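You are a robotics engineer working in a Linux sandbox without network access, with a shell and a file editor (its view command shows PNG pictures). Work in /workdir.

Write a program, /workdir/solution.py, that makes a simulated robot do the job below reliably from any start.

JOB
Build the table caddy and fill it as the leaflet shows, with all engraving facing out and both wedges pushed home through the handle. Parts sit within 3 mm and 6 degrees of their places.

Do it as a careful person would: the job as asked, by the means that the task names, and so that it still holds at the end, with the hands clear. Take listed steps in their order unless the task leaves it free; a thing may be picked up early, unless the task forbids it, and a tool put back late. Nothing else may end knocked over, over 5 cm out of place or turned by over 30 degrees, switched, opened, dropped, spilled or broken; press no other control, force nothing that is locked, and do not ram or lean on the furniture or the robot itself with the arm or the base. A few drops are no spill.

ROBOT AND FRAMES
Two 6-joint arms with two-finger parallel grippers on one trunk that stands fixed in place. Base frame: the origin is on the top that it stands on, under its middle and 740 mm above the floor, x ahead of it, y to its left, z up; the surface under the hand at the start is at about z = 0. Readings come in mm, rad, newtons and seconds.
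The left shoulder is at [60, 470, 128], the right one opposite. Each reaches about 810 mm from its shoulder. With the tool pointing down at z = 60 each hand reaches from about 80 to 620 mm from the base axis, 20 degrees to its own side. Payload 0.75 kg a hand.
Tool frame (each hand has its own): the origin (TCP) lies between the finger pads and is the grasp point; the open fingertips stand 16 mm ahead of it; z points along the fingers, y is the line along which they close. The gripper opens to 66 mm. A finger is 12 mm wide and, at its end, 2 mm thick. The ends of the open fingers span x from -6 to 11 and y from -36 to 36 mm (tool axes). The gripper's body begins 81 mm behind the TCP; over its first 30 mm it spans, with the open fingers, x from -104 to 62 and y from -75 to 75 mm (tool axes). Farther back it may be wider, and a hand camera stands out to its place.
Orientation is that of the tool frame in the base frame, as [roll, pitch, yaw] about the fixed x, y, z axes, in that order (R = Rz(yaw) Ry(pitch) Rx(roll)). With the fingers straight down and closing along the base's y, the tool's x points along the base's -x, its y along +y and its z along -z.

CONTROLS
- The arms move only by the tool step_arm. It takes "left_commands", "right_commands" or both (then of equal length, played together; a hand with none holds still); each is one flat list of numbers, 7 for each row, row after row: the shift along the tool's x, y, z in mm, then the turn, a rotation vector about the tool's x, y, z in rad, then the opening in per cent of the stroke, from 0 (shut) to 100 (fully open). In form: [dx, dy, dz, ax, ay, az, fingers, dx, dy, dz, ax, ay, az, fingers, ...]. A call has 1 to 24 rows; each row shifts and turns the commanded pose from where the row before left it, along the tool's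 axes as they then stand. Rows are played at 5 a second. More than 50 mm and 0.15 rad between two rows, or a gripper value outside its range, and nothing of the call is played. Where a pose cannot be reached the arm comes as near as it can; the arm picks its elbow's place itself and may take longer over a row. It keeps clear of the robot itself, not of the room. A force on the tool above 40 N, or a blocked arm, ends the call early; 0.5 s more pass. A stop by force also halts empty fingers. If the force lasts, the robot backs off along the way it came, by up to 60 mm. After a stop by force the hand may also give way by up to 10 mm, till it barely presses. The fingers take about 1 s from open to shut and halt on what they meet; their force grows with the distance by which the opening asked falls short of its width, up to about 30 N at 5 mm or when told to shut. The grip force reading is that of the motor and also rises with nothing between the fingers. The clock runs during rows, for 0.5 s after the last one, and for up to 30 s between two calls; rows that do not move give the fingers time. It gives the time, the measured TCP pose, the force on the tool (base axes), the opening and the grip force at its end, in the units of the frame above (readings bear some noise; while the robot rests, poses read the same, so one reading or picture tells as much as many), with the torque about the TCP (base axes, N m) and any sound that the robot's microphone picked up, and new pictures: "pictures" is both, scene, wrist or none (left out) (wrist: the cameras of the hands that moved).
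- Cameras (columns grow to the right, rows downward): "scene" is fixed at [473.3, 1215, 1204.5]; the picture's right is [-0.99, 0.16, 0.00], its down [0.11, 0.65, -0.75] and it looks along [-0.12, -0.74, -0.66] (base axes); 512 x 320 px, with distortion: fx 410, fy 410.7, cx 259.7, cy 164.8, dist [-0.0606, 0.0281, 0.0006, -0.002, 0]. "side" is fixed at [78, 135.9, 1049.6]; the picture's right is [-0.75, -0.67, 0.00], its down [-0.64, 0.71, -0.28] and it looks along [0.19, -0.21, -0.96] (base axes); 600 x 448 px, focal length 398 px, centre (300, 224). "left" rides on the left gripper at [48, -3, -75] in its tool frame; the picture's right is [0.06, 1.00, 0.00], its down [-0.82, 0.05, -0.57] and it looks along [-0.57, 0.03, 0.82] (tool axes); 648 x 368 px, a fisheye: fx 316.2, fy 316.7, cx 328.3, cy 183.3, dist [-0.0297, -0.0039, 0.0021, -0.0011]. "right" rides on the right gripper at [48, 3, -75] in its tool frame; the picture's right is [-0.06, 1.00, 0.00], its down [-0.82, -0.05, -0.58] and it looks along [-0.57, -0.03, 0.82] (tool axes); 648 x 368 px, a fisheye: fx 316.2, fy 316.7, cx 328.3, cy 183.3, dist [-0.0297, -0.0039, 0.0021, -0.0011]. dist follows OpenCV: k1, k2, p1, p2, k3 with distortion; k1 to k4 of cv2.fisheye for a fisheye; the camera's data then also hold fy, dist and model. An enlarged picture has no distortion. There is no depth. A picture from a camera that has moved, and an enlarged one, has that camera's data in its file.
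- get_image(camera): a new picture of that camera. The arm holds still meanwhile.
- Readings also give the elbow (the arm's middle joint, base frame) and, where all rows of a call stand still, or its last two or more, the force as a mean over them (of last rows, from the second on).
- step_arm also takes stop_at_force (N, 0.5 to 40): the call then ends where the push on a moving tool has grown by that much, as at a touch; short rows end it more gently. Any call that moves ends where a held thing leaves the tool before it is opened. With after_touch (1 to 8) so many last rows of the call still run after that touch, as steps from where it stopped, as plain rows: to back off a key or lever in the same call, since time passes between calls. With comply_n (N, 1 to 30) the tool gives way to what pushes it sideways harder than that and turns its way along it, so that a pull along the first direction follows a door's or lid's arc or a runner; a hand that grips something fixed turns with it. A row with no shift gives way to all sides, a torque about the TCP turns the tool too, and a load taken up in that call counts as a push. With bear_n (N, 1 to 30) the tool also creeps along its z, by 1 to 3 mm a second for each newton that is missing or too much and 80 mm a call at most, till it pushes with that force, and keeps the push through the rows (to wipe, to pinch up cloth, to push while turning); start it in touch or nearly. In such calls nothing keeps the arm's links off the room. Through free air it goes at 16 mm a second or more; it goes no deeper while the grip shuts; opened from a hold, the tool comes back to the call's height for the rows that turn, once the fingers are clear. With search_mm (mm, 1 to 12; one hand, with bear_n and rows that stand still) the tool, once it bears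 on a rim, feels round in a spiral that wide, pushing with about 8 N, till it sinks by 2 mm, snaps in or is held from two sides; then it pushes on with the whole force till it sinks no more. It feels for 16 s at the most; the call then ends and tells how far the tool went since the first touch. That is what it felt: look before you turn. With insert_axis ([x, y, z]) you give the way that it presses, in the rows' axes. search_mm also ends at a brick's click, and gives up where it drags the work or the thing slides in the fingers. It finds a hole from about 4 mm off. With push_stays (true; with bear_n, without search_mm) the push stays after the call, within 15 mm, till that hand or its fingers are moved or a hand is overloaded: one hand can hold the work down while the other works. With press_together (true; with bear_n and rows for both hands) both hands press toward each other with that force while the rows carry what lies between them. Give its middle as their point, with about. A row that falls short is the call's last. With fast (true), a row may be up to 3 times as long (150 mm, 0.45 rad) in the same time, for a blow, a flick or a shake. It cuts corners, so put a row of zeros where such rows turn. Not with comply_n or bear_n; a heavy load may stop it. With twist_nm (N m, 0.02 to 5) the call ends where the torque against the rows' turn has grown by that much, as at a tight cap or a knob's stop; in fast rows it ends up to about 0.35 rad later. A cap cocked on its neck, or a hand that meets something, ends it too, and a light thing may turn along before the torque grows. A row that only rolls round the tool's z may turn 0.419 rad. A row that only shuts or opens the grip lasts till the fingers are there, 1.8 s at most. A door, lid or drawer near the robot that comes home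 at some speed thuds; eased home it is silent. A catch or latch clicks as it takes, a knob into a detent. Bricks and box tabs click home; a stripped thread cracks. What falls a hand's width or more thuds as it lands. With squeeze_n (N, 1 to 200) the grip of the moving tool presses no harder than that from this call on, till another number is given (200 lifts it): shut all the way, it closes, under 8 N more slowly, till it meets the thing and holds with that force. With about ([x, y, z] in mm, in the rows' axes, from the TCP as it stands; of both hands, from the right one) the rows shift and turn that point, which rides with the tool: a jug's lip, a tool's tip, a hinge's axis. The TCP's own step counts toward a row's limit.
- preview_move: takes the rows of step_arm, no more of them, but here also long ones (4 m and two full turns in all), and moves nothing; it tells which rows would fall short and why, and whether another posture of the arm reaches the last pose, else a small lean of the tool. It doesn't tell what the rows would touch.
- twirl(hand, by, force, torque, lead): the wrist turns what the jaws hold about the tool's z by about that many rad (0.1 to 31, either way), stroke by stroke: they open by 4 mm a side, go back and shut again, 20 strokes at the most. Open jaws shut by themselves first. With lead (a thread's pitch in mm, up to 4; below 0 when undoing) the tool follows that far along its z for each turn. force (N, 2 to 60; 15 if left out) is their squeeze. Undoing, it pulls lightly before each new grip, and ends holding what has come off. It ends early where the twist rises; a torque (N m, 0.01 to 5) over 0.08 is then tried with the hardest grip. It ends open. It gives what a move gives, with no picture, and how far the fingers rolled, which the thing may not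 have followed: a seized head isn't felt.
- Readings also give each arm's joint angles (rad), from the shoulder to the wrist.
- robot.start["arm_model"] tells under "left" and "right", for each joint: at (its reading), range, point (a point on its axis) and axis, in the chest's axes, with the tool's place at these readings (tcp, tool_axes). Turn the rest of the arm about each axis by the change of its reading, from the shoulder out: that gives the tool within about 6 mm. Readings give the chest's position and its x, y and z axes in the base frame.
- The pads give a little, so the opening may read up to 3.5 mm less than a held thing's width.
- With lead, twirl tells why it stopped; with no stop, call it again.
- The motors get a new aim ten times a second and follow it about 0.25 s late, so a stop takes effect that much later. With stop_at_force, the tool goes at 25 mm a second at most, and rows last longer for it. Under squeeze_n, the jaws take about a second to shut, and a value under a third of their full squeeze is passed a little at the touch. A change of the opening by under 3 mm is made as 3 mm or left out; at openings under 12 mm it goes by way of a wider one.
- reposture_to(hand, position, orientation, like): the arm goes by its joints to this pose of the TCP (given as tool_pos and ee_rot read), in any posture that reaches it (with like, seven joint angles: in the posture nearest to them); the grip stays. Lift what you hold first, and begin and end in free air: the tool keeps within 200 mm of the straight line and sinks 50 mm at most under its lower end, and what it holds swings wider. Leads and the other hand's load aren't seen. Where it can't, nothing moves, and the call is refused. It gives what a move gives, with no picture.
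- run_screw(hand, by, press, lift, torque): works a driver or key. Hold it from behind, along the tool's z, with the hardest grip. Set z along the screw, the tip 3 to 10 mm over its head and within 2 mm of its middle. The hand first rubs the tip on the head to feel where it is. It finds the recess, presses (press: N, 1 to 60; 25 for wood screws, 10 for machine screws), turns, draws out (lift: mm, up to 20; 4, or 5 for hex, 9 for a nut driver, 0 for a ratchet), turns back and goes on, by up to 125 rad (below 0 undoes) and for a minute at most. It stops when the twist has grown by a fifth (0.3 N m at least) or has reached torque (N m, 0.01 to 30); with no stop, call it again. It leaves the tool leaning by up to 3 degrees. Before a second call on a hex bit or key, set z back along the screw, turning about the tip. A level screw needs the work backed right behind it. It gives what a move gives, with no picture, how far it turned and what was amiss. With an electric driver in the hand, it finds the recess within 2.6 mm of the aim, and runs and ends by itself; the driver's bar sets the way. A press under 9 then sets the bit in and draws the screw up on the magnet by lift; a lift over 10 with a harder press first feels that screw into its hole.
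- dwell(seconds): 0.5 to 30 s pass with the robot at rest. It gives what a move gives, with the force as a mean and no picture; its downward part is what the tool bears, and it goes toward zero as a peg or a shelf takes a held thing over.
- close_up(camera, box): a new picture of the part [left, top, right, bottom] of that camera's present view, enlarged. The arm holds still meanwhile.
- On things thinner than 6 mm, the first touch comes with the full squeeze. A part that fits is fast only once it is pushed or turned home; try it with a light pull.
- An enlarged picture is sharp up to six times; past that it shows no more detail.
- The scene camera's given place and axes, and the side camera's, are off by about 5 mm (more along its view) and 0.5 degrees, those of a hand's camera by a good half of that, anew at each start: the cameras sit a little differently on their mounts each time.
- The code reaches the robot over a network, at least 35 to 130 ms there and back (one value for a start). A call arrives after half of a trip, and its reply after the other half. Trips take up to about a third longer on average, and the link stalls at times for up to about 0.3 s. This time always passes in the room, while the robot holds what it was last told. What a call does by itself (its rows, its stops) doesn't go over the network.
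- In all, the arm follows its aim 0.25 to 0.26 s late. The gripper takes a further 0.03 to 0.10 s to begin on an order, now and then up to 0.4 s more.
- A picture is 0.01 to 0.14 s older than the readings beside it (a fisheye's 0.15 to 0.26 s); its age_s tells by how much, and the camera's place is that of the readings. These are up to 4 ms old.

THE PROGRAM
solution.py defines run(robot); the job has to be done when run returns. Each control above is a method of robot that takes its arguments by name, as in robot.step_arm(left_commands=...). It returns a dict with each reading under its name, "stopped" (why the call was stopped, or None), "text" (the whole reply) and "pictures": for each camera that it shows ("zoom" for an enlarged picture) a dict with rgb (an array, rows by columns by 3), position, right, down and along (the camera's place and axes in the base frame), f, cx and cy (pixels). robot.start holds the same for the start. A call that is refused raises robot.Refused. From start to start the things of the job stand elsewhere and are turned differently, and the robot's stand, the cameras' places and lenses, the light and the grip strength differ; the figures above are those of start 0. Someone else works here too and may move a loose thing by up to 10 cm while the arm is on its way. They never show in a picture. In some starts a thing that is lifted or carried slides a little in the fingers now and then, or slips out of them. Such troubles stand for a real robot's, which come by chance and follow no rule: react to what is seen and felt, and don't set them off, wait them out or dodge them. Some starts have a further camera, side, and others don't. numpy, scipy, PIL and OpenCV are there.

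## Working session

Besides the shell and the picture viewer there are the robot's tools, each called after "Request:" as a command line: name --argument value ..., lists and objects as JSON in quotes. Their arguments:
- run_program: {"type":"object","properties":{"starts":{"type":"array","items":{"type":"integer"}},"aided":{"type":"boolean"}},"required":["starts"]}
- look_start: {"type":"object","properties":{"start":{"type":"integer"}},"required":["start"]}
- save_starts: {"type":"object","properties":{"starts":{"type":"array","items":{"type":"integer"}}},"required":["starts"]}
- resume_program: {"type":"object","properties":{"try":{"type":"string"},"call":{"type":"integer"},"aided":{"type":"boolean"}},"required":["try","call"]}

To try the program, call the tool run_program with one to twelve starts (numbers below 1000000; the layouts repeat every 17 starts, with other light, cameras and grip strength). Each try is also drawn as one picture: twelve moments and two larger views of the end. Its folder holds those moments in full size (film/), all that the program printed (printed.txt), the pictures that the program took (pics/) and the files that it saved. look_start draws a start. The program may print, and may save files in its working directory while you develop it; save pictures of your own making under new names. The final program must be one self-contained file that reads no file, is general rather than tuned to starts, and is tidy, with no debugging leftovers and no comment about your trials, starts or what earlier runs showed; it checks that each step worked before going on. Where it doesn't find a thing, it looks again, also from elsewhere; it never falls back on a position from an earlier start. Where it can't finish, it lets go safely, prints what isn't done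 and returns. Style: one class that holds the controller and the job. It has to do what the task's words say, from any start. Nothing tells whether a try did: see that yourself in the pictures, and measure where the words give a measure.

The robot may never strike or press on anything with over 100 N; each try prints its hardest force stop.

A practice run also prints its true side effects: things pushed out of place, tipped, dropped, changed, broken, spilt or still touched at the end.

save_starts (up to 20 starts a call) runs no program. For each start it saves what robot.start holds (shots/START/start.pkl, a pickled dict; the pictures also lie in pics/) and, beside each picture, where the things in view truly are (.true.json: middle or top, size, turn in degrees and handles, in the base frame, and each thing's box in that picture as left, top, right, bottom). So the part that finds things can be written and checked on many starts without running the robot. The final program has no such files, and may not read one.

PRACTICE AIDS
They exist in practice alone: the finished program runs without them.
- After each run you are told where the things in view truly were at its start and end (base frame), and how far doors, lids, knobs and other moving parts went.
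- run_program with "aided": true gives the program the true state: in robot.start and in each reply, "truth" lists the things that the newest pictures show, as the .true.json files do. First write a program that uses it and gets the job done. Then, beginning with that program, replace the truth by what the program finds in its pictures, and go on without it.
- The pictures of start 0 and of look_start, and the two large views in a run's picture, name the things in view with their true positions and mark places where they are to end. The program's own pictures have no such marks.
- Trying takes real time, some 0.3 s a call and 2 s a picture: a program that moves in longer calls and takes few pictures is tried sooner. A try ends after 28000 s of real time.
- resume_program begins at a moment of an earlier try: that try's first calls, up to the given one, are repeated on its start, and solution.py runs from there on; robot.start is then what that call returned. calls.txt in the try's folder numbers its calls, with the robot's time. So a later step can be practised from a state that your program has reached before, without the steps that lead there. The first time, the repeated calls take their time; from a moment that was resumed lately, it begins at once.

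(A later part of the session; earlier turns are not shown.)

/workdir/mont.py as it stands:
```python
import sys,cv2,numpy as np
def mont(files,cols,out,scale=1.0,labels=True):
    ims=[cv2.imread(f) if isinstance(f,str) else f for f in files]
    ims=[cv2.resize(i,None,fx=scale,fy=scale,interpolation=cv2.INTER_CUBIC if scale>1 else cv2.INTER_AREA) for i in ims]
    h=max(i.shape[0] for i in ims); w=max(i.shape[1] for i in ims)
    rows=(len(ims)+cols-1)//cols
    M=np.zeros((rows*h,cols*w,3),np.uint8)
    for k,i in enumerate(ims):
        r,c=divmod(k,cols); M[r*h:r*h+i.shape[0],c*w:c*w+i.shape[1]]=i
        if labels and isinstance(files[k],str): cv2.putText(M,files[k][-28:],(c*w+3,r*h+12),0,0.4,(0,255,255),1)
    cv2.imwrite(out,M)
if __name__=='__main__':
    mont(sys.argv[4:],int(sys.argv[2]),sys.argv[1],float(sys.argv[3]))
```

```bash
cd /workdir && grep -nE "NOTE|MARK|HOME|vs place|ENTER|SINK" runs/055_start92/log.txt | cut -c1-220 | tail -90
```

```text
1114:[1646] ENTER far long wall 8 -2 False [-0.5 -0.3 -1.4 -0.8  2.3  3.4] F [6.2, -3.8, 6.7]
1161:[1692] ENTER far long wall 8 0 True [-0.3  0.4 -4.1 -0.3  0.5 -4. ] F [1.0, 0.8, 1.6]
1165:[1694] SINK far long wall 0 True [-0.3  0.1 -0.4 -0.3  0.2 -0.4] F [3.1, -5.3, 8.9] base [ 204.   19. -176.]
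1170:[1724] far long wall vs place [-0.3 -0.6 -0.2 -0.1 -0.   0. ]
1171:[1724] HOME far long wall
1172:[1724] MARK far_long_wall call 879
1194:[1766] MARK held_deck call 898
1195:[1772] NOTE DROP deck 0.99 [ 204.   16.  154.    1.   -1. -176.]
1196:[1772] NOTE dropped | RuntimeError step set_in set_in travel play
1197:[1772] MARK trouble900 call 900
1296:[1898] MARK held_deck call 945
1352:[2037] ENTER deck 75.0 0.0 True [ 0.5 -0.6 -6.7  0.5 -0.5 -6.7] F [-0.3, -0.3, 0.1]
1355:[2040] SINK deck 69.0 True [ 0.2 -0.5 -4.5  0.2 -0.4 -4.3] F [1.3, 3.7, 1.1] base [ 203.   20. -176.]
1360:[2054] SINK deck 0 False [ 0.5  0.1  3.5  0.6 -0.1  6.6] F [-1.9, -1.3, 11.5] base [ 203.   20. -176.]
1380:[2068] ENTER deck 75.0 -0.0 True [-0.  -1.5 -3.  -0.  -1.3 -2.6] F [-1.7, -2.0, 0.9]
1384:[2070] SINK deck 69.0 True [ 0.1 -0.6 -0.7  0.1 -0.7 -0.5] F [0.0, 0.1, 0.7] base [ 203.   19. -176.]
1389:[2085] SINK deck 0 False [ 0.7 -0.2  4.7  0.8 -0.5  7.5] F [-1.5, -6.7, 9.2] base [ 203.   19. -176.]
1401:[2094] ENTER deck 75.0 0.0 False [-0.9 -0.  -1.4 -0.9 -0.4 -2.1] F [-0.7, -2.1, 0.2]
1411:[2103] ENTER deck 75.0 -0.0 True [-0.6 -0.2 -5.7 -0.6 -0.4 -5.2] F [-1.0, -1.5, 1.3]
1415:[2105] SINK deck 69.0 True [-0.3  0.  -0.7 -0.3 -0.2 -0.2] F [-0.8, -0.4, 0.7] base [ 203.   18. -176.]
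1420:[2120] SINK deck 0 False [ 0.4 -0.   4.2  0.5 -0.1  7.2] F [-2.6, -4.2, 8.7] base [ 203.   18. -176.]
1440:[2152] ENTER deck 75.0 0.0 True [-0.4 -0.2 -7.7 -0.4 -0.2 -6.6] F [-0.2, -1.8, 1.5]
1443:[2155] SINK deck 69.0 True [ -0.3   0.  -11.2  -0.3  -0.4 -10.5] F [1.6, 6.6, -0.2] base [ 204.   17. -176.]
1448:[2170] SINK deck 0 False [ 0.2  0.1  5.2  0.3 -0.2  7.8] F [-2.5, -5.0, 8.4] base [ 204.   17. -176.]
1473:[2191] ENTER deck 75.0 -0.0 True [-0.2  0.7 -4.  -0.2  0.7 -3.9] F [-0.7, 1.3, 1.1]
1478:[2194] SINK deck 69.0 True [ 0.3 -0.8 -2.6  0.4 -0.9 -2.4] F [-0.2, 0.9, 1.5] base [ 204.   16. -176.]
1481:[2206] SINK deck 0 False [ 0.3  0.3  7.3  0.3 -0.2  8.6] F [-1.3, -1.6, 12.2] base [ 204.   17. -176.]
1501:[2225] ENTER deck 75.0 0.0 True [ 0.7 -0.4 -4.4  0.7 -0.2 -4.4] F [-1.7, -0.4, 0.0]
1505:[2228] SINK deck 69.0 True [ 0.6 -0.4 -4.2  0.6 -0.2 -4.2] F [-0.5, 2.7, 1.4] base [ 204.   16. -176.]
1510:[2242] SINK deck 0 False [ 0.4 -0.   6.9  0.4 -0.1  8.4] F [-3.4, -6.4, 9.9] base [ 204.   17. -176.]
1520:[2250] ENTER deck 75.0 -0.0 True [-0.4  0.1 -3.2 -0.4 -0.3 -3.9] F [-1.8, -3.4, 1.5]
1524:[2253] SINK deck 69.0 True [-0.   0.4 -0.4  0.   0.1 -2.2] F [-0.5, 2.9, 1.0] base [ 204.   17. -176.]
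1527:[2265] SINK deck 0 False [0.  0.4 6.3 0.1 0.1 7.7] F [-2.3, -1.0, 12.2] base [ 204.   17. -176.]
1545:[2294] ENTER deck 75.0 0.0 True [-0.4 -0.5 -2.4 -0.4 -0.2 -2.3] F [-0.8, -1.5, 0.2]
1549:[2297] SINK deck 69.0 True [ 0.3 -0.6 -0.8  0.3 -0.3 -0.7] F [-0.9, 0.1, 1.2] base [ 204.   16. -176.]
1554:[2310] SINK deck 0 False [0.  0.4 7.  0.1 0.1 8.4] F [-2.3, -2.4, 10.2] base [ 205.   17. -176.]
1567:[2321] ENTER deck 75.0 -0.0 False [ 0.3  0.2 -0.3  0.3  0.2 -0.3] F [-1.7, -2.8, 3.8]
1577:[2329] ENTER deck 75.0 0.0 True [-0.7 -0.1 -3.3 -0.7 -0.2 -3.2] F [-1.4, -3.6, 1.5]
1581:[2332] SINK deck 69.0 True [-0.1 -0.2 -0.2 -0.  -0.3 -1.7] F [-1.3, 1.1, 1.0] base [ 204.   17. -176.]
1585:[2345] SINK deck 0 False [ 0.4  0.2  6.5  0.4 -0.   7.7] F [-1.4, -1.3, 13.4] base [ 204.   17. -176.]
1610:[2364] ENTER deck 75.0 -0.0 True [-0.2 -0.4 -6.  -0.2 -0.5 -6. ] F [-1.1, -0.7, 0.3]
1614:[2366] SINK deck 69.0 True [-0.1  0.  -5.1 -0.1 -0.3 -5. ] F [0.5, 3.0, 0.4] base [ 204.   16. -176.]
1619:[2381] SINK deck 0 False [ 0.3  0.1  6.5  0.3 -0.1  8.1] F [-1.8, -6.6, 11.5] base [ 205.   17. -176.]
1620:[2386] NOTE the deck doesn't go in | RuntimeError step set_in set_in
1621:[2386] MARK trouble1312 call 1312
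1676:[2479] MARK held_deck call 1356
1678:[2481] NOTE the right arm was stopped: stopped in row 8 (right hand): the held thing left the tool; the commanded pose is now the measured one | RuntimeError step set_in set_in travel play play play
1679:[2481] MARK trouble1357 call 1357
1733:[2556] NOTE the right arm was stopped: stopped in row 6 (right hand): the held thing left the tool; the commanded pose is now the measured one | RuntimeError step fetch pick pick slide play play play
1734:[2556] MARK trouble1391 call 1391
1757:[2592] MARK held_deck call 1411
1778:[2620] ENTER deck 75.0 0.0 True [-0.8 -1.1 -8.2 -0.7 -1.2 -7.1] F [-2.0, -1.7, -0.9]
1783:[2624] SINK deck 69.0 True [-0.8 -0.3 -6.3 -0.8 -0.5 -5.8] F [0.1, 3.6, 0.6] base [ 205.   15. -176.]
1790:[2640] SINK deck 0 False [ 0.   0.4  4.3  0.1 -0.1  7.4] F [-0.1, -0.1, 13.4] base [ 204.   15. -176.]
1814:[2659] ENTER deck 75.0 -0.0 True [ 0.2 -1.  -7.4  0.3 -1.1 -6.6] F [-0.6, -2.4, 0.4]
1818:[2662] SINK deck 69.0 True [ 0.1 -0.3 -4.7  0.1 -0.4 -3.9] F [-0.3, 2.4, 0.9] base [ 205.   13. -176.]
1826:[2676] SINK deck 0 False [ 0.3  0.1  4.9  0.4 -0.2  7.4] F [-3.2, -5.0, 9.1] base [ 205.   13. -176.]
1846:[2693] ENTER deck 75.0 0.0 True [-0.2 -0.2 -6.  -0.2  0.  -5.3] F [-0.9, -0.1, 0.5]
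1850:[2696] SINK deck 69.0 True [ 0.2 -0.3 -5.4  0.2 -0.3 -5. ] F [-0.3, 3.5, 0.8] base [ 205.   12. -176.]
1855:[2710] SINK deck 0 False [ 0.2  0.2  6.3  0.3 -0.2  8.1] F [-2.8, -3.9, 10.7] base [ 205.   12. -176.]
1867:[2721] ENTER deck 75.0 -0.0 True [-0.4  0.5 -3.9 -0.3 -0.2 -4.2] F [-0.2, 0.5, 0.6]
1872:[2724] SINK deck 69.0 True [ 0.3 -0.4 -4.3  0.3 -0.5 -3.7] F [0.6, 3.0, 0.9] base [ 205.   12. -176.]
1877:[2736] SINK deck 0 False [ 0.3  0.3  7.2  0.4 -0.1  8.4] F [-0.9, -1.3, 13.1] base [ 205.   12. -176.]
1895:[2770] ENTER deck 75.0 0.0 True [ 0.5  0.1 -5.3  0.5  0.3 -4.8] F [-0.1, -0.6, 0.8]
1900:[2772] SINK deck 69.0 True [ 0.1 -0.2 -4.3  0.1 -0.1 -3.8] F [0.3, 3.4, 0.9] base [ 205.   11. -176.]
1903:[2785] SINK deck 0 False [0.2 0.4 6.5 0.3 0.1 8. ] F [-0.9, -2.4, 13.7] base [ 205.   12. -176.]
1913:[2793] ENTER deck 75.0 -0.0 True [-0.3 -0.  -3.5 -0.3 -0.5 -3.4] F [-1.7, -1.0, 3.7]
1921:[2800] SINK deck 69.0 True [-1.4  0.2 -5.5 -1.3  0.  -5. ] F [-3.2, -5.7, -1.4] base [ 205.   12. -176.]
1924:[2812] SINK deck 0 False [-0.2 -0.2  3.9 -0.1 -0.1  7.2] F [0.0, -2.2, 13.1] base [ 206.   12. -176.]
1942:[2827] ENTER deck 75.0 0.0 False [-0.  -0.2 -0.5  0.  -0.5 -0.4] F [-1.9, -3.2, 3.9]
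1952:[2833] ENTER deck 75.0 -0.0 True [-0.5 -0.1 -2.6 -0.5 -0.2 -1.7] F [-0.5, -3.2, -0.6]
1956:[2836] SINK deck 69.0 True [-0.   0.1 -0.1 -0.  -0.3  0.7] F [0.7, 0.2, 1.4] base [ 205.   10. -176.]
1959:[2848] SINK deck 0 False [ 0.3  0.3  7.2  0.4 -0.1  8.5] F [-0.9, -1.4, 12.7] base [ 205.   10. -176.]
1978:[2876] ENTER deck 75.0 0.0 True [-0.5 -0.6 -7.6 -0.5 -0.4 -6.3] F [-2.3, -2.3, -0.3]
1982:[2878] SINK deck 69.0 True [ 0.3 -0.6 -3.5  0.3 -0.7 -2.6] F [-0.3, 2.1, 0.9] base [ 205.    9. -176.]
1985:[2890] SINK deck 0 False [0.1 0.5 7.2 0.1 0.1 8.6] F [-0.7, -1.9, 13.6] base [ 206.   10. -176.]
1999:[2903] ENTER deck 75.0 -0.0 True [ 0.3 -0.  -3.4  0.4 -0.3 -3.6] F [-0.7, -0.1, 3.2]
2003:[2905] SINK deck 69.0 True [-0.5  0.2 -0.1 -0.5  0.  -1.3] F [-0.1, 0.9, 1.2] base [ 206.   10. -176.]
2007:[2916] SINK deck 0 False [-0.2  0.5  7.  -0.2  0.3  8.3] F [-1.0, -2.3, 13.7] base [ 206.   10. -176.]
2036:[2939] ENTER deck 75.0 0.0 True [-1.3 -0.8 -5.9 -1.3 -0.6 -5.7] F [-0.5, -1.6, -0.9]
2041:[2941] SINK deck 69.0 True [-1.7  0.2 -3.1 -1.7 -0.3 -3. ] F [-0.5, 2.7, 0.9] base [ 205.    9. -176.]
2045:[2953] SINK deck 0 False [ 0.1  0.3  7.2  0.1 -0.   8.4] F [0.4, -1.2, 13.1] base [ 206.   10. -176.]
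2056:[2960] ENTER deck 75.0 -0.0 True [-0.8 -0.9 -6.7 -0.8 -0.8 -6.2] F [-1.6, -2.3, -0.6]
2059:[2963] SINK deck 69.0 True [-1.2  0.  -4.2 -1.2 -0.4 -3.7] F [0.2, 2.1, 1.5] base [ 206.    9. -176.]
2065:[2974] SINK deck 0 False [-0.2  0.5  7.4 -0.1  0.2  8.4] F [-0.8, -2.2, 13.8] base [ 206.    9. -176.]
2066:[2980] NOTE the deck doesn't go in | RuntimeError step set_in set_in
2067:[2980] MARK trouble1741 call 1741
2122:[3076] NOTE the right arm was stopped: stopped in row 5 (right hand): the held thing left the tool; the commanded pose is now the measured one | RuntimeError step fetch pick pick slide play play play
2123:[3076] MARK trouble1786 call 1786
2124:[3076] NOTE FAILED deck the right arm was stopped: stopped in row 5 (right hand): the held thing left the tool; the commanded pose is now the measured one
```

```bash
cd /workdir && sed -n 1166,1362p runs/055_start92/log.txt | cut -c1-200 | grep -vE "^\[[0-9]+\]    run|miss" | head -150; cat pv.py
```

```text
[1709] watch right [60, 55, 320] True got 31 55 317
[1709] fit 277 right rough {'base': (0.93, 287), 'handle': (1.0, 84), 'first end wall': (0.85, 54), 'second end wall': (0.79, 74), 'far long wall': (1.0, 172)} 0.35s
[1724] watch right [145, 55, 320] True got 145 55 318
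[1724] fit 278 right  {'base': (0.96, 288), 'handle': (0.98, 133), 'first end wall': (0.89, 71), 'second end wall': (0.87, 49), 'far long wall': (0.92, 161), 'near long wall': (1.0, 18)} 0.12s
[1724] far long wall vs place [-0.3 -0.6 -0.2 -0.1 -0.   0. ]
[1724] HOME far long wall
[1724] MARK far_long_wall call 879
[1725] realign left 0.1 False
[1739] watch right [42, 18, 285, 0] True got 43 15 279
[1739] fit 279 right rough {'deck': (0.93, 670)} 0.25s
[1739] fit 279 right rough {'deck': (0.57, 691)} 0.12s
[1739] ORIENT deck 279 0.83 diff 0.315 kept
[1739] fit 279 right rough {'deck': (0.93, 670)} 0.13s
[1739] CHECK deck 0 True [ 308.  -243.2   22.7] n [ 0. -0.  1.]
[1746] watch left [-72, 18, 285, 0] True got -74 16 311
[1746] fit 280 left rough {'base': (0.95, 113), 'handle': (0.95, 126), 'first end wall': (0.82, 114), 'second end wall': (0.85, 101), 'far long wall': (1.0, 129), 'near long wall': (0.93, 146)} 0.35s
[1746] CHECK base 0 True [203.2  19.4   5.8] n [0. 0. 1.]
[1746] GRASP none right deck 0 0.0s
[1746] GRASP right deck 10.0 w 15.5 at [ 0. 58.  0.] skew [0. 0. 0.] q [ 37.  14. 109.   0.  57. -53.] [71. 24. 86.  0. 71. 67.] z [-0.  0. -1.] [-0. -0. -1.] 0.0s
[1750] approach right deck [ 366. -244.   23.] z [-0.  0. -1.] y [-1.    0.01  0.  ]
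[1754] fit 281 right rough {'deck': (0.95, 377)} 0.22s
[1762] fit 282 right rough {'deck': (0.95, 377)} 0.18s
[1764] SEIZED right deck opening 13.7
[1766] MARK held_deck call 898
[1772] NOTE DROP deck 0.99 [ 204.   16.  154.    1.   -1. -176.]
[1772] NOTE dropped | RuntimeError step set_in set_in travel play
[1772] MARK trouble900 call 900
[1773] realign right 0.1 False
[1778] realign right 0.1 False
[1783] watch right [74, 18, 285, 0] True got 74 18 280
[1783] fit 283 right rough {'deck': (0.1, 197), 'base': (1.0, 51), 'handle': (0.97, 128), 'first end wall': (0.77, 84), 'second end wall': (0.8, 77), 'far long wall': (0.88, 146), 'near long wall': (1
[1783] fit 283 right rough {'deck': (0.12, 213), 'base': (1.0, 43), 'handle': (0.97, 128), 'first end wall': (0.79, 82), 'second end wall': (0.79, 80), 'far long wall': (0.88, 146), 'near long wall': 
[1783] fit 283 right rough {'deck': (0.1, 200), 'base': (1.0, 40), 'handle': (0.97, 128), 'first end wall': (0.8, 84), 'second end wall': (0.79, 79), 'far long wall': (0.88, 146), 'near long wall': (1
[1783] fit 283 right rough {'base': (1.0, 88), 'handle': (0.97, 75), 'near long wall': (1.0, 30)} 0.17s
[1783] CHECK deck 0 False [203.5  19.7  82.5] n [0. 0. 1.]
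[1787] watch right [114, 18, 285, 0] True got 112 17 279
[1787] fit 284 right rough {'deck': (0.17, 236), 'handle': (0.96, 130), 'first end wall': (0.89, 82), 'second end wall': (0.75, 55), 'far long wall': (0.95, 146), 'near long wall': (0.99, 143)} 0.38s
[1787] fit 284 right rough {'deck': (0.13, 232), 'base': (1.0, 19), 'handle': (0.96, 130), 'first end wall': (0.89, 83), 'second end wall': (0.75, 55), 'far long wall': (0.95, 146), 'near long wall': 
[1787] fit 284 right rough {'deck': (0.17, 226), 'base': (1.0, 37), 'handle': (0.96, 130), 'first end wall': (0.89, 84), 'second end wall': (0.77, 54), 'far long wall': (0.95, 146), 'near long wall': 
[1787] fit 284 right rough {'base': (1.0, 88), 'handle': (0.96, 72), 'near long wall': (1.0, 33)} 0.20s
[1787] CHECK deck 40 False [203.4  19.8  82.5] n [0. 0. 1.]
[1798] watch left [-107, 32, 350, 0] True got -108 32 348
[1798]    truth caddy deck [247.0, -133.0, 3.0] -175.0 0
[1798] fit 285 left rough {'base': (0.96, 221), 'handle': (0.99, 147), 'first end wall': (0.96, 93), 'second end wall': (0.7, 76), 'far long wall': (0.62, 53), 'near long wall': (1.0, 132), 'first wed
[1798] fit 285 left rough {'base': (0.96, 221), 'handle': (0.99, 147), 'first end wall': (0.96, 93), 'second end wall': (0.7, 76), 'far long wall': (0.62, 54), 'near long wall': (1.0, 132), 'first wed
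[1798] fit 285 left rough {'base': (0.97, 221), 'handle': (0.99, 147), 'first end wall': (0.96, 93), 'second end wall': (0.69, 77), 'far long wall': (0.62, 53), 'near long wall': (1.0, 132), 'first we
[1798] fit 285 left rough {'base': (0.96, 221), 'handle': (0.99, 147), 'first end wall': (0.96, 93), 'second end wall': (0.71, 75), 'far long wall': (0.63, 52), 'near long wall': (1.0, 132), 'first we
[1798] scan 285 (array([203.45,  19.41]), 'left', -35)
[1804] watch left [-37, 32, 350, 0] True got -37 32 342
[1804]    truth caddy deck [247.0, -133.0, 3.0] -175.0 0
[1804] fit 286 left rough {'base': (0.86, 263), 'handle': (0.96, 206), 'first end wall': (0.63, 95), 'second end wall': (0.93, 68), 'far long wall': (0.7, 72), 'near long wall': (0.97, 177), 'first we
[1804] fit 286 left rough {'base': (0.86, 263), 'handle': (0.96, 205), 'first end wall': (0.53, 96), 'second end wall': (0.93, 68), 'far long wall': (0.7, 72), 'near long wall': (0.97, 177), 'first we
[1804] fit 286 left rough {'base': (0.86, 263), 'handle': (0.96, 206), 'first end wall': (0.58, 95), 'second end wall': (0.93, 68), 'far long wall': (0.91, 68), 'near long wall': (0.97, 177), 'first w
[1804] fit 286 left rough {'base': (0.86, 263), 'handle': (0.96, 206), 'first end wall': (0.6, 95), 'second end wall': (0.93, 68), 'far long wall': (0.91, 68), 'near long wall': (0.97, 177), 'first we
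[1804] fit 286 left rough {'base': (0.86, 263), 'handle': (0.96, 206), 'first end wall': (0.61, 95), 'second end wall': (0.93, 68), 'far long wall': (0.93, 67), 'near long wall': (0.97, 177), 'first w
[1804] fit 286 left rough {'base': (0.86, 263), 'handle': (0.96, 206), 'first end wall': (0.58, 95), 'second end wall': (0.93, 68), 'far long wall': (0.91, 68), 'near long wall': (0.97, 177), 'second 
[1804] fit 286 left rough {'base': (0.86, 263), 'handle': (0.96, 206), 'first end wall': (0.59, 95), 'second end wall': (0.93, 68), 'far long wall': (0.91, 68), 'near long wall': (0.97, 177)} 0.26s
[1804] scan 286 (array([203.45,  19.41]), 'left', 35)
[1815] watch right [39, 32, 350, 0] True got 39 32 347
[1815]    truth caddy deck [247.0, -133.0, 3.0] -175.0 0
[1815] fit 287 right rough {'base': (0.8, 258), 'handle': (0.98, 198), 'first end wall': (0.53, 98), 'second end wall': (0.96, 68), 'far long wall': (0.93, 179), 'near long wall': (0.85, 104), 'second
[1815] fit 287 right rough {'base': (0.79, 258), 'handle': (0.99, 198), 'first end wall': (0.57, 97), 'second end wall': (0.96, 68), 'far long wall': (0.92, 179), 'near long wall': (0.85, 104), 'secon
[1815] fit 287 right rough {'base': (0.79, 257), 'handle': (0.98, 199), 'first end wall': (0.7, 95), 'second end wall': (0.96, 68), 'far long wall': (0.93, 179), 'near long wall': (0.88, 104), 'second
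[1815] fit 287 right rough {'base': (0.79, 257), 'handle': (0.99, 198), 'first end wall': (0.73, 96), 'second end wall': (0.96, 68), 'far long wall': (0.93, 179), 'near long wall': (0.85, 103), 'secon
[1815] scan 287 (array([203.45,  19.41]), 'right', -35)
[1821] watch right [109, 32, 350, 0] True got 108 32 345
[1821]    truth caddy deck [247.0, -133.0, 3.0] -175.0 0
[1821] fit 288 right rough {'base': (0.96, 187), 'handle': (0.95, 143), 'first end wall': (0.72, 83), 'second end wall': (0.96, 58), 'far long wall': (1.0, 137), 'near long wall': (0.75, 79), 'first w
[1821] fit 288 right rough {'base': (0.95, 188), 'handle': (0.95, 143), 'first end wall': (0.69, 86), 'second end wall': (0.94, 59), 'far long wall': (1.0, 137), 'near long wall': (0.75, 79), 'first w
[1821] fit 288 right rough {'base': (0.96, 187), 'handle': (0.95, 143), 'first end wall': (0.72, 82), 'second end wall': (0.93, 58), 'far long wall': (1.0, 137), 'near long wall': (0.76, 79), 'first w
[1821] scan 288 (array([203.45,  19.41]), 'right', 35)
[1821] FALLEN deck 0.04 [ 214. -127.   47.] n [ 0.04 -0.61  0.79] x [1.   0.07 0.01] 4 4.2s
[1836] watch left [-84, 23, 350, 0] True got -84 24 344
[1836]    truth caddy deck [247.0, -133.0, 3.0] -175.0 0
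[1836] fit 289 left rough {'base': (0.93, 184), 'handle': (0.96, 132), 'first end wall': (0.82, 73), 'second end wall': (0.72, 79), 'far long wall': (0.94, 56), 'near long wall': (0.97, 146), 'plaque'
[1836] fit 289 left rough {'base': (0.93, 184), 'handle': (0.96, 133), 'first end wall': (0.82, 74), 'second end wall': (0.71, 79), 'far long wall': (0.97, 56), 'near long wall': (0.97, 146), 'plaque'
[1836] fit 289 left rough {'base': (0.93, 184), 'handle': (0.96, 132), 'first end wall': (0.81, 73), 'second end wall': (0.72, 80), 'far long wall': (0.97, 57), 'near long wall': (0.97, 146), 'plaque'
[1836] scan 289 (array([194.95,  21.  ]), 'left', -10.282023189847045)
[1839] watch left [-104, 30, 350, 0] True got -105 31 342
[1839]    truth caddy deck [247.0, -133.0, 3.0] -175.0 0
[1839] fit 290 left rough {'base': (0.98, 188), 'handle': (1.0, 142), 'first end wall': (0.85, 75), 'second end wall': (0.77, 87), 'far long wall': (1.0, 37), 'near long wall': (1.0, 141), 'second wed
[1839] fit 290 left rough {'base': (0.98, 187), 'handle': (1.0, 142), 'first end wall': (0.85, 75), 'second end wall': (0.81, 88), 'far long wall': (1.0, 39), 'near long wall': (1.0, 141), 'second wed
[1839] scan 290 (array([194.95,  22.54]), 'left', -30.848980601622777)
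[1839] FALLEN deck 0.39 [ 242. -136.    5.] n [ 0.03 -0.06  1.  ] x [-1.   -0.08  0.03] 6 5.6s
[1854] watch right [96, 18, 285, 0] True got 96 18 285
[1854] fit 291 right rough {'deck': (0.97, 654)} 0.25s
[1854] fit 291 right rough {'deck': (0.56, 660)} 0.13s
[1854] ORIENT deck 291 0.94 diff 0.39 kept
[1854] fit 291 right rough {'deck': (0.97, 653), 'base': (1.0, 158), 'handle': (0.99, 134), 'first end wall': (0.73, 131), 'far long wall': (1.0, 129)} 0.28s
[1854] fit 291 right rough {'deck': (0.97, 653), 'base': (0.99, 159), 'handle': (0.99, 134), 'first end wall': (0.69, 132), 'far long wall': (1.0, 129)} 0.27s
[1854] CHECK deck 35 True [ 241.4 -135.9    2.8] n [0. 0. 1.]
[1858] watch right [61, 18, 285, 0] True got 62 17 280
[1858] fit 292 right rough {'deck': (0.94, 715)} 0.26s
[1858] fit 292 right rough {'deck': (0.57, 694)} 0.15s
[1858] ORIENT deck 292 0.87 diff 0.34 kept
[1858] fit 292 right rough {'deck': (0.94, 713), 'base': (1.0, 105), 'handle': (0.96, 69), 'first end wall': (0.78, 116), 'far long wall': (0.99, 76)} 0.27s
[1858] CHECK deck 0 True [ 241.4 -136.     2.9] n [0. 0. 1.]
[1861] watch right [26, 18, 285, 0] True got 27 18 282
[1861] fit 293 right rough {'deck': (0.99, 692)} 0.27s
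[1861] fit 293 right rough {'deck': (0.59, 676)} 0.13s
[1861] ORIENT deck 293 0.97 diff 0.385 kept
[1861] fit 293 right rough {'deck': (0.99, 691), 'base': (1.0, 125), 'first end wall': (0.7, 59), 'far long wall': (0.95, 26)} 0.23s
[1861] fit 293 right rough {'deck': (0.99, 691), 'base': (1.0, 125), 'first end wall': (0.91, 59), 'far long wall': (0.98, 26)} 0.22s
[1861] CHECK deck -35 True [ 241.5 -135.9    2.9] n [0. 0. 1.]
[1869] watch left [-72, 18, 285, 0] True got -75 16 311
[1869] fit 294 left rough {'base': (0.98, 96), 'handle': (0.95, 126), 'first end wall': (0.83, 110), 'second end wall': (0.83, 101), 'far long wall': (0.9, 128), 'near long wall': (0.93, 146), 'deck':
[1869] CHECK base 0 True [203.   19.4   5.8] n [0. 0. 1.]
[1869] GRASP none right deck 0 0.0s
[1869] GRASP none right deck 2 0.0s
[1869] GRASP none right deck 2 0.0s
[1869] GRASP right deck 10.0 w 15.5 at [ 0. 58.  0.] skew [0. 0. 0.] q [71. 24. 86.  0. 71. 67.] z [-0. -0. -1.] 0.0s
[1869] GRASP right deck 9.8 w 15.5 at [ 0. 58.  0.] skew [0. 0. 0.] q [  71.   23.   86.    0.   70. -112.] z [-0. -0. -1.] 0.0s
[1869] GRASP right deck 10.0 w 15.5 at [ 0. 58.  0.] skew [0. 0. 0.] q [71. 24. 86.  0. 71. 67.] z [-0. -0. -1.] 0.0s
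[1869] GRASP left deck -10.3 w 19.8 at [ 66. -56.   2.] skew [0. 0. 0.] q [-85.  51.  51.  15.  79.  87.] z [ 0.25  0.02 -0.97] 0.9s
[1869] GRASP right deck 0.2 w 19.8 at [-66. -56.   5.] skew [0. 0. 0.] q [  46.   55.   52.   29.  108. -139.] z [-0.71 -0.06 -0.7 ] 1.8s
[1876] approach right deck [302. -74.   7.] z [-0.71 -0.06 -0.7 ] y [ 0.09 -1.    0.  ]
[1886] fit 295 right rough {'deck': (0.95, 562), 'base': (0.99, 212), 'handle': (0.61, 77), 'first end wall': (1.0, 9), 'far long wall': (0.84, 31)} 0.36s
[1886] fit 295 right rough {'deck': (0.95, 562), 'base': (0.99, 212), 'handle': (0.61, 77), 'first end wall': (1.0, 9), 'far long wall': (0.81, 31)} 0.24s
[1894] fit 296 right rough {'deck': (0.95, 386), 'base': (0.98, 148), 'far long wall': (0.88, 26)} 0.29s
[1897] SEIZED right deck opening 18.2
[1898] MARK held_deck call 945
[1898] MEET deck 128 [ 90. -11.   0.] [328.  33. 224.  77.  -3.  84.] 1.1s
[1912] realign right 0.1 False
[1912] fit 297 right rough {'deck': (0.86, 271)} 0.23s
[1919] watch left [-6, 75, 240, 0] True got -12 75 241
[1919] fit 298 left rough {'deck': (0.83, 688)} 0.26s
[1919] approach left deck [315. 125. 192.] z [ 0.03 -1.   -0.01] y [0.97 0.02 0.26]
[1934] fit 299 left rough {'deck': (1.0, 110)} 0.06s
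[1941] fit 300 left rough {'deck': (1.0, 100)} 0.06s
[1944] SEIZED left deck opening 4.9
[1950] realign right 0.1 False
[1955] MEET deck 2 [ 0. 58.  0.] [305.  34. 276. -32. -38. 170.] 1.5s
[1955] GRASP right deck 9.8 w 15.5 at [ 0. 58.  0.] skew [0. 0. 0.] q [71. 24. 86.  0. 71. 67.] z [-0. -0. -1.] 0.0s
[1965] fit 301 left rough {'deck': (1.0, 76)} 0.06s
[1970] watch right [125, 48, 240, 0] True got 94 54 223
[1970] fit 302 right rough {'deck': (0.98, 621)} 0.30s
[1970] approach right deck [276. -11. 242.] z [-0.43  0.63 -0.65] y [0.47 0.77 0.43]
[1978] fit 303 right rough {'deck': (1.0, 311)} 0.24s
[1988] fit 304 right rough {'deck': (0.98, 341)} 0.23s
[1992] SEIZED right deck opening 13.7
[1998] realign left 0.2 False
[2004] RESCUED deck
[2014] watch left [-120, 55, 320] True got -120 56 319
[2014] fit 305 right rough {'handle': (0.97, 32), 'second end wall': (0.83, 55), 'deck': (0.95, 220)} 0.35s
[2014] fit 306 left rough {'base': (0.94, 186), 'handle': (0.9, 110), 'first end wall': (0.9, 100), 'second end wall': (0.9, 97), 'far long wall': (0.76, 9), 'near long wall': (0.92, 158), 'deck': (0.
[2022] watch left [-35, 55, 320] True got -35 56 315
[2022] fit 307 right  {'handle': (0.97, 32), 'second end wall': (0.82, 55), 'deck': (0.95, 219)} 0.12s
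[2022] fit 308 left  {'base': (1.0, 154), 'handle': (0.96, 59), 'first end wall': (0.96, 70), 'second end wall': (0.81, 74), 'far long wall': (0.89, 46), 'near long wall': (0.99, 142), 'deck': (0.97, 
[2031] fit 309 right  {'handle': (0.94, 32), 'second end wall': (0.83, 47), 'deck': (0.96, 217)} 0.11s
[2031] fit 310 left  {'base': (1.0, 154), 'handle': (0.97, 71), 'first end wall': (0.95, 60), 'second end wall': (0.84, 74), 'far long wall': (0.98, 47), 'near long wall': (0.97, 141), 'deck': (0.98, 
# pv.py cols scale RUN:n RUN:jn ... -> v/a.png   (RUN as 038_2)
import sys,pickle,cv2
from mont import mont
ims=[]
for a in sys.argv[3:]:
    r,ns=a.split(':'); r,s=r.split('_'); r=f'runs/{r}_start{s}/views'
    for n in ns.split(','):
        if n[0]=='j': ims.append(cv2.imread(f'{r}/{int(n[1:]):03d}.jpg')); continue
        d,pic,h=pickle.load(open(f'{r}/{int(n):03d}.pkl','rb')); im=pic['rgb'][...,::-1].copy(); cv2.putText(im,f's{s} {n} {h}',(3,14),0,0.5,(0,255,255),1); ims.append(im)
mont(ims,int(sys.argv[1]),'v/a.png',float(sys.argv[2]))
```

```bash
cd /workdir && sed -n 1352,1420p runs/055_start92/log.txt | cut -c1-260 | grep -E "fit|SINK|ENTER" | head -40; sed -n 1620,1680p runs/055_start92/log.txt | cut -c1-200 | grep -vE "   run|miss|fit"; ls runs/055_start92/views | tail -3; ls runs/055_start92/
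```

```text
[2037] ENTER deck 75.0 0.0 True [ 0.5 -0.6 -6.7  0.5 -0.5 -6.7] F [-0.3, -0.3, 0.1]
[2040] fit 315 right rough {'handle': (0.91, 34), 'second end wall': (0.84, 38), 'deck': (0.93, 191)} 0.35s
[2040] fit 316 left rough {'base': (0.99, 151), 'handle': (0.96, 73), 'first end wall': (0.91, 56), 'second end wall': (0.85, 74), 'far long wall': (1.0, 26), 'near long wall': (0.99, 141), 'deck': (0.96, 664)} 0.49s
[2040] SINK deck 69.0 True [ 0.2 -0.5 -4.5  0.2 -0.4 -4.3] F [1.3, 3.7, 1.1] base [ 203.   20. -176.]
[2051] fit 317 right rough {'handle': (0.67, 10), 'deck': (0.94, 127)} 0.24s
[2051] fit 318 left rough {'base': (1.0, 140), 'handle': (0.95, 98), 'first end wall': (0.92, 25), 'second end wall': (0.93, 43), 'far long wall': (1.0, 9), 'deck': (0.94, 439)} 0.45s
[2054] fit 319 right rough {'handle': (0.57, 8), 'deck': (0.96, 118)} 0.31s
[2054] fit 320 left rough {'base': (1.0, 140), 'handle': (0.94, 98), 'first end wall': (0.91, 26), 'second end wall': (0.93, 43), 'far long wall': (1.0, 9), 'deck': (0.93, 438)} 0.43s
[2054] SINK deck 0 False [ 0.5  0.1  3.5  0.6 -0.1  6.6] F [-1.9, -1.3, 11.5] base [ 203.   20. -176.]
[2058] fit 321 right  {'handle': (0.93, 34), 'second end wall': (0.14, 44), 'near long wall': (0.92, 26), 'deck': (0.96, 197)} 0.12s
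[2058] fit 321 right rough {'handle': (0.93, 34), 'second end wall': (0.24, 45), 'near long wall': (0.94, 18), 'deck': (0.95, 196)} 0.31s
[2058] fit 321 right  {'handle': (0.93, 34), 'near long wall': (0.92, 26), 'deck': (0.95, 197)} 0.07s
[2058] fit 322 left  {'base': (1.0, 153), 'handle': (0.84, 71), 'first end wall': (0.92, 60), 'second end wall': (0.0, 74), 'far long wall': (0.92, 43), 'near long wall': (0.94, 142), 'deck': (0.98, 756)} 0.21s
[2058] fit 322 left rough {'base': (0.99, 155), 'handle': (0.97, 59), 'first end wall': (0.92, 60), 'second end wall': (0.75, 77), 'far long wall': (1.0, 35), 'near long wall': (0.94, 142), 'deck': (0.98, 756)} 0.53s
[2065] fit 323 right  {'handle': (0.96, 34), 'second end wall': (0.81, 51), 'deck': (0.94, 195)} 0.11s
[2065] fit 324 left  {'base': (0.99, 156), 'handle': (0.98, 59), 'first end wall': (0.94, 62), 'second end wall': (0.74, 77), 'far long wall': (1.0, 37), 'near long wall': (0.95, 142), 'deck': (0.98, 759)} 0.18s
[2065] fit 324 left rough {'base': (0.99, 155), 'handle': (0.98, 59), 'first end wall': (0.94, 62), 'second end wall': (0.74, 77), 'far long wall': (1.0, 37), 'near long wall': (0.95, 142), 'deck': (0.98, 759)} 0.52s
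[2068] fit 325 right rough {'handle': (0.93, 34), 'second end wall': (0.82, 47), 'deck': (0.97, 187)} 0.34s
[2068] fit 326 left rough {'base': (0.99, 154), 'handle': (0.94, 50), 'first end wall': (0.92, 58), 'second end wall': (0.74, 77), 'far long wall': (1.0, 30), 'near long wall': (0.98, 142), 'deck': (0.99, 715)} 0.48s
[2068] fit 326 left rough {'base': (1.0, 154), 'handle': (0.94, 50), 'first end wall': (0.92, 58), 'second end wall': (0.74, 77), 'far long wall': (1.0, 30), 'near long wall': (0.98, 142), 'deck': (0.99, 715)} 0.33s
[2068] ENTER deck 75.0 -0.0 True [-0.  -1.5 -3.  -0.  -1.3 -2.6] F [-1.7, -2.0, 0.9]
[2070] fit 327 right rough {'handle': (0.95, 34), 'second end wall': (0.86, 45), 'deck': (0.97, 176)} 0.38s
[2070] fit 328 left rough {'base': (0.99, 152), 'handle': (0.79, 63), 'first end wall': (0.91, 56), 'second end wall': (0.75, 76), 'far long wall': (1.0, 20), 'near long wall': (0.98, 142), 'deck': (0.97, 676)} 0.48s
[2070] fit 328 left rough {'base': (0.99, 153), 'handle': (0.79, 63), 'first end wall': (0.91, 56), 'second end wall': (0.77, 76), 'far long wall': (1.0, 20), 'near long wall': (0.98, 142), 'deck': (0.97, 676)} 0.34s
[2070] SINK deck 69.0 True [ 0.1 -0.6 -0.7  0.1 -0.7 -0.5] F [0.0, 0.1, 0.7] base [ 203.   19. -176.]
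[2082] fit 329 right rough {'near long wall': (0.78, 9), 'deck': (0.95, 106)} 0.29s
[2082] fit 330 left rough {'base': (0.99, 143), 'handle': (0.89, 98), 'first end wall': (0.95, 32), 'second end wall': (1.0, 12), 'far long wall': (1.0, 10), 'deck': (0.96, 442)} 0.43s
[2085] fit 331 right rough {'deck': (0.91, 98)} 0.28s
[2085] fit 332 left rough {'base': (0.99, 143), 'handle': (0.9, 97), 'first end wall': (0.95, 28), 'second end wall': (1.0, 12), 'far long wall': (1.0, 9), 'deck': (0.96, 441)} 0.43s
[2085] SINK deck 0 False [ 0.7 -0.2  4.7  0.8 -0.5  7.5] F [-1.5, -6.7, 9.2] base [ 203.   19. -176.]
[2092] fit 333 right  {'handle': (0.95, 34), 'second end wall': (0.87, 48), 'deck': (0.96, 172)} 0.12s
[2092] fit 334 left  {'base': (0.99, 156), 'handle': (0.97, 55), 'first end wall': (0.95, 62), 'second end wall': (0.75, 77), 'far long wall': (1.0, 36), 'near long wall': (0.95, 142), 'deck': (0.98, 761)} 0.18s
[2092] fit 334 left rough {'base': (0.99, 156), 'handle': (0.97, 55), 'first end wall': (0.95, 62), 'second end wall': (0.76, 77), 'far long wall': (1.0, 36), 'near long wall': (0.95, 142), 'deck': (0.98, 761)} 0.49s
[2094] fit 335 right rough {'handle': (0.91, 35), 'second end wall': (0.82, 45), 'deck': (0.99, 164)} 0.32s
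[2094] fit 336 left rough {'base': (0.99, 154), 'handle': (0.92, 52), 'first end wall': (0.92, 58), 'second end wall': (0.75, 77), 'far long wall': (1.0, 28), 'near long wall': (0.98, 142), 'deck': (0.98, 712)} 0.41s
[2094] fit 336 left rough {'base': (0.99, 153), 'handle': (0.92, 52), 'first end wall': (0.92, 58), 'second end wall': (0.77, 76), 'far long wall': (1.0, 28), 'near long wall': (0.98, 142), 'deck': (0.98, 712)} 0.28s
[2094] ENTER deck 75.0 0.0 False [-0.9 -0.  -1.4 -0.9 -0.4 -2.1] F [-0.7, -2.1, 0.2]
[2099] fit 337 right  {'handle': (0.93, 34), 'second end wall': (0.85, 48), 'deck': (0.98, 172)} 0.11s
[2099] fit 338 left  {'base': (0.99, 156), 'handle': (0.97, 58), 'first end wall': (0.95, 64), 'second end wall': (0.76, 77), 'far long wall': (1.0, 37), 'near long wall': (0.98, 142), 'deck': (0.98, 761)} 0.17s
[2099] fit 338 left rough {'base': (0.99, 155), 'handle': (0.98, 58), 'first end wall': (0.95, 64), 'second end wall': (0.76, 77), 'far long wall': (1.0, 37), 'near long wall': (0.98, 142), 'deck': (0.98, 761)} 0.52s
[2386] NOTE the deck doesn't go in | RuntimeError step set_in set_in
[2386] MARK trouble1312 call 1312
[2387] realign right 7.1 False
[2409] realign right 0.4 False
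[2417] watch left [-102, 32, 350, 0] True got -105 39 352
[2417] scan 431 (array([ 321.35, -158.62]), 'left', -35)
[2422] watch left [-32, 32, 350, 0] True got -34 38 330
[2422] scan 432 (array([ 321.35, -158.62]), 'left', 35)
[2432] watch right [15, 32, 350, 0] True got 6 30 337
[2432] scan 433 (array([ 321.35, -158.62]), 'right', -35)
[2438] watch right [85, 32, 350, 0] True got 86 30 344
[2438] scan 434 (array([ 321.35, -158.62]), 'right', 35)
[2438] FALLEN deck 0.96 [ 321. -163.   17.] n [-0.09  0.21  0.97] x [-0.93 -0.38  0.  ] 4 4.4s
[2446] watch right [85, 18, 285, 0] True got 84 18 281
[2446] ORIENT deck 435 0.75 diff 0.251 kept
[2446] CHECK deck 35 True [ 320.3 -163.2   17.4] n [-0.08  0.21  0.98]
[2449] watch right [50, 18, 285, 0] True got 50 17 278
[2449] ORIENT deck 436 0.82 diff 0.281 kept
[2449] CHECK deck 0 True [ 320.2 -163.1   17.5] n [-0.08  0.21  0.98]
[2453] watch right [15, 18, 285, 0] True got 15 18 278
[2453] ORIENT deck 437 0.85 diff 0.281 kept
[2453] CHECK deck -35 True [ 320.1 -163.    17.5] n [-0.08  0.21  0.98]
[2460] watch left [-72, 18, 285, 0] True got -75 16 311
[2460] CHECK base 0 True [204.4  15.1   5.8] n [0. 0. 1.]
[2460] GRASP none right deck 0 0.0s
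[2460] GRASP right deck 9.8 w 15.5 at [ 0. 58.  0.] skew [0. 0. 0.] q [ 48.  17. 104. -13.  65.  32.] [70. 23. 87.  0. 70. 66.] z [ 0.08 -0.21 -0.98] [-0.  0. -1.] 0.0s
[2464] approach right deck [ 342. -215.   31.] z [ 0.08 -0.21 -0.98] y [-0.37  0.9  -0.22]
[2478] SEIZED right deck opening 13.7
[2479] MARK held_deck call 1356
[2481] STOP stopped in row 8 (right hand): the held thing left the tool; the commanded pose is now the measured one ["right joints allow a turn about the tool's z of: [2.443, -3.491]", 'stopped in row
[2481] NOTE the right arm was stopped: stopped in row 8 (right hand): the held thing left the tool; the commanded pose is now the measured one | RuntimeError step set_in set_in travel play play play
[2481] MARK trouble1357 call 1357
[2482] realign right 6.6 False
587.pkl
588.jpg
588.pkl
calls.txt
fallen_046.pkl
fallen_088.pkl
fallen_120.pkl
fallen_155.pkl
fallen_228.pkl
fallen_288.pkl
fallen_290.pkl
fallen_434.pkl
fallen_444.pkl
fallen_582.pkl
film
film.png
log.txt
mark_based.pkl
mark_far_long_wall.pkl
mark_first_end_wall.pkl
mark_handle.pkl
mark_held_deck.pkl
mark_held_far_long_wall.pkl
mark_held_first_end_wall.pkl
mark_held_handle.pkl
mark_held_mustard.pkl
mark_held_near_long_wall.pkl
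mark_held_second_end_wall.pkl
mark_near_long_wall.pkl
mark_second_end_wall.pkl
mark_surveyed.pkl
mark_trouble1312.pkl
mark_trouble132.pkl
mark_trouble1357.pkl
mark_trouble1391.pkl
mark_trouble1741.pkl
mark_trouble1786.pkl
mark_trouble284.pkl
mark_trouble392.pkl
mark_trouble514.pkl
mark_trouble719.pkl
mark_trouble900.pkl
pics
printed.txt
solution.py
views
```

```bash
cd /workdir && python3 pv.py 3 0.8 055_92:j316,j318,j322,316,318,322
```

```text
(no output)
```

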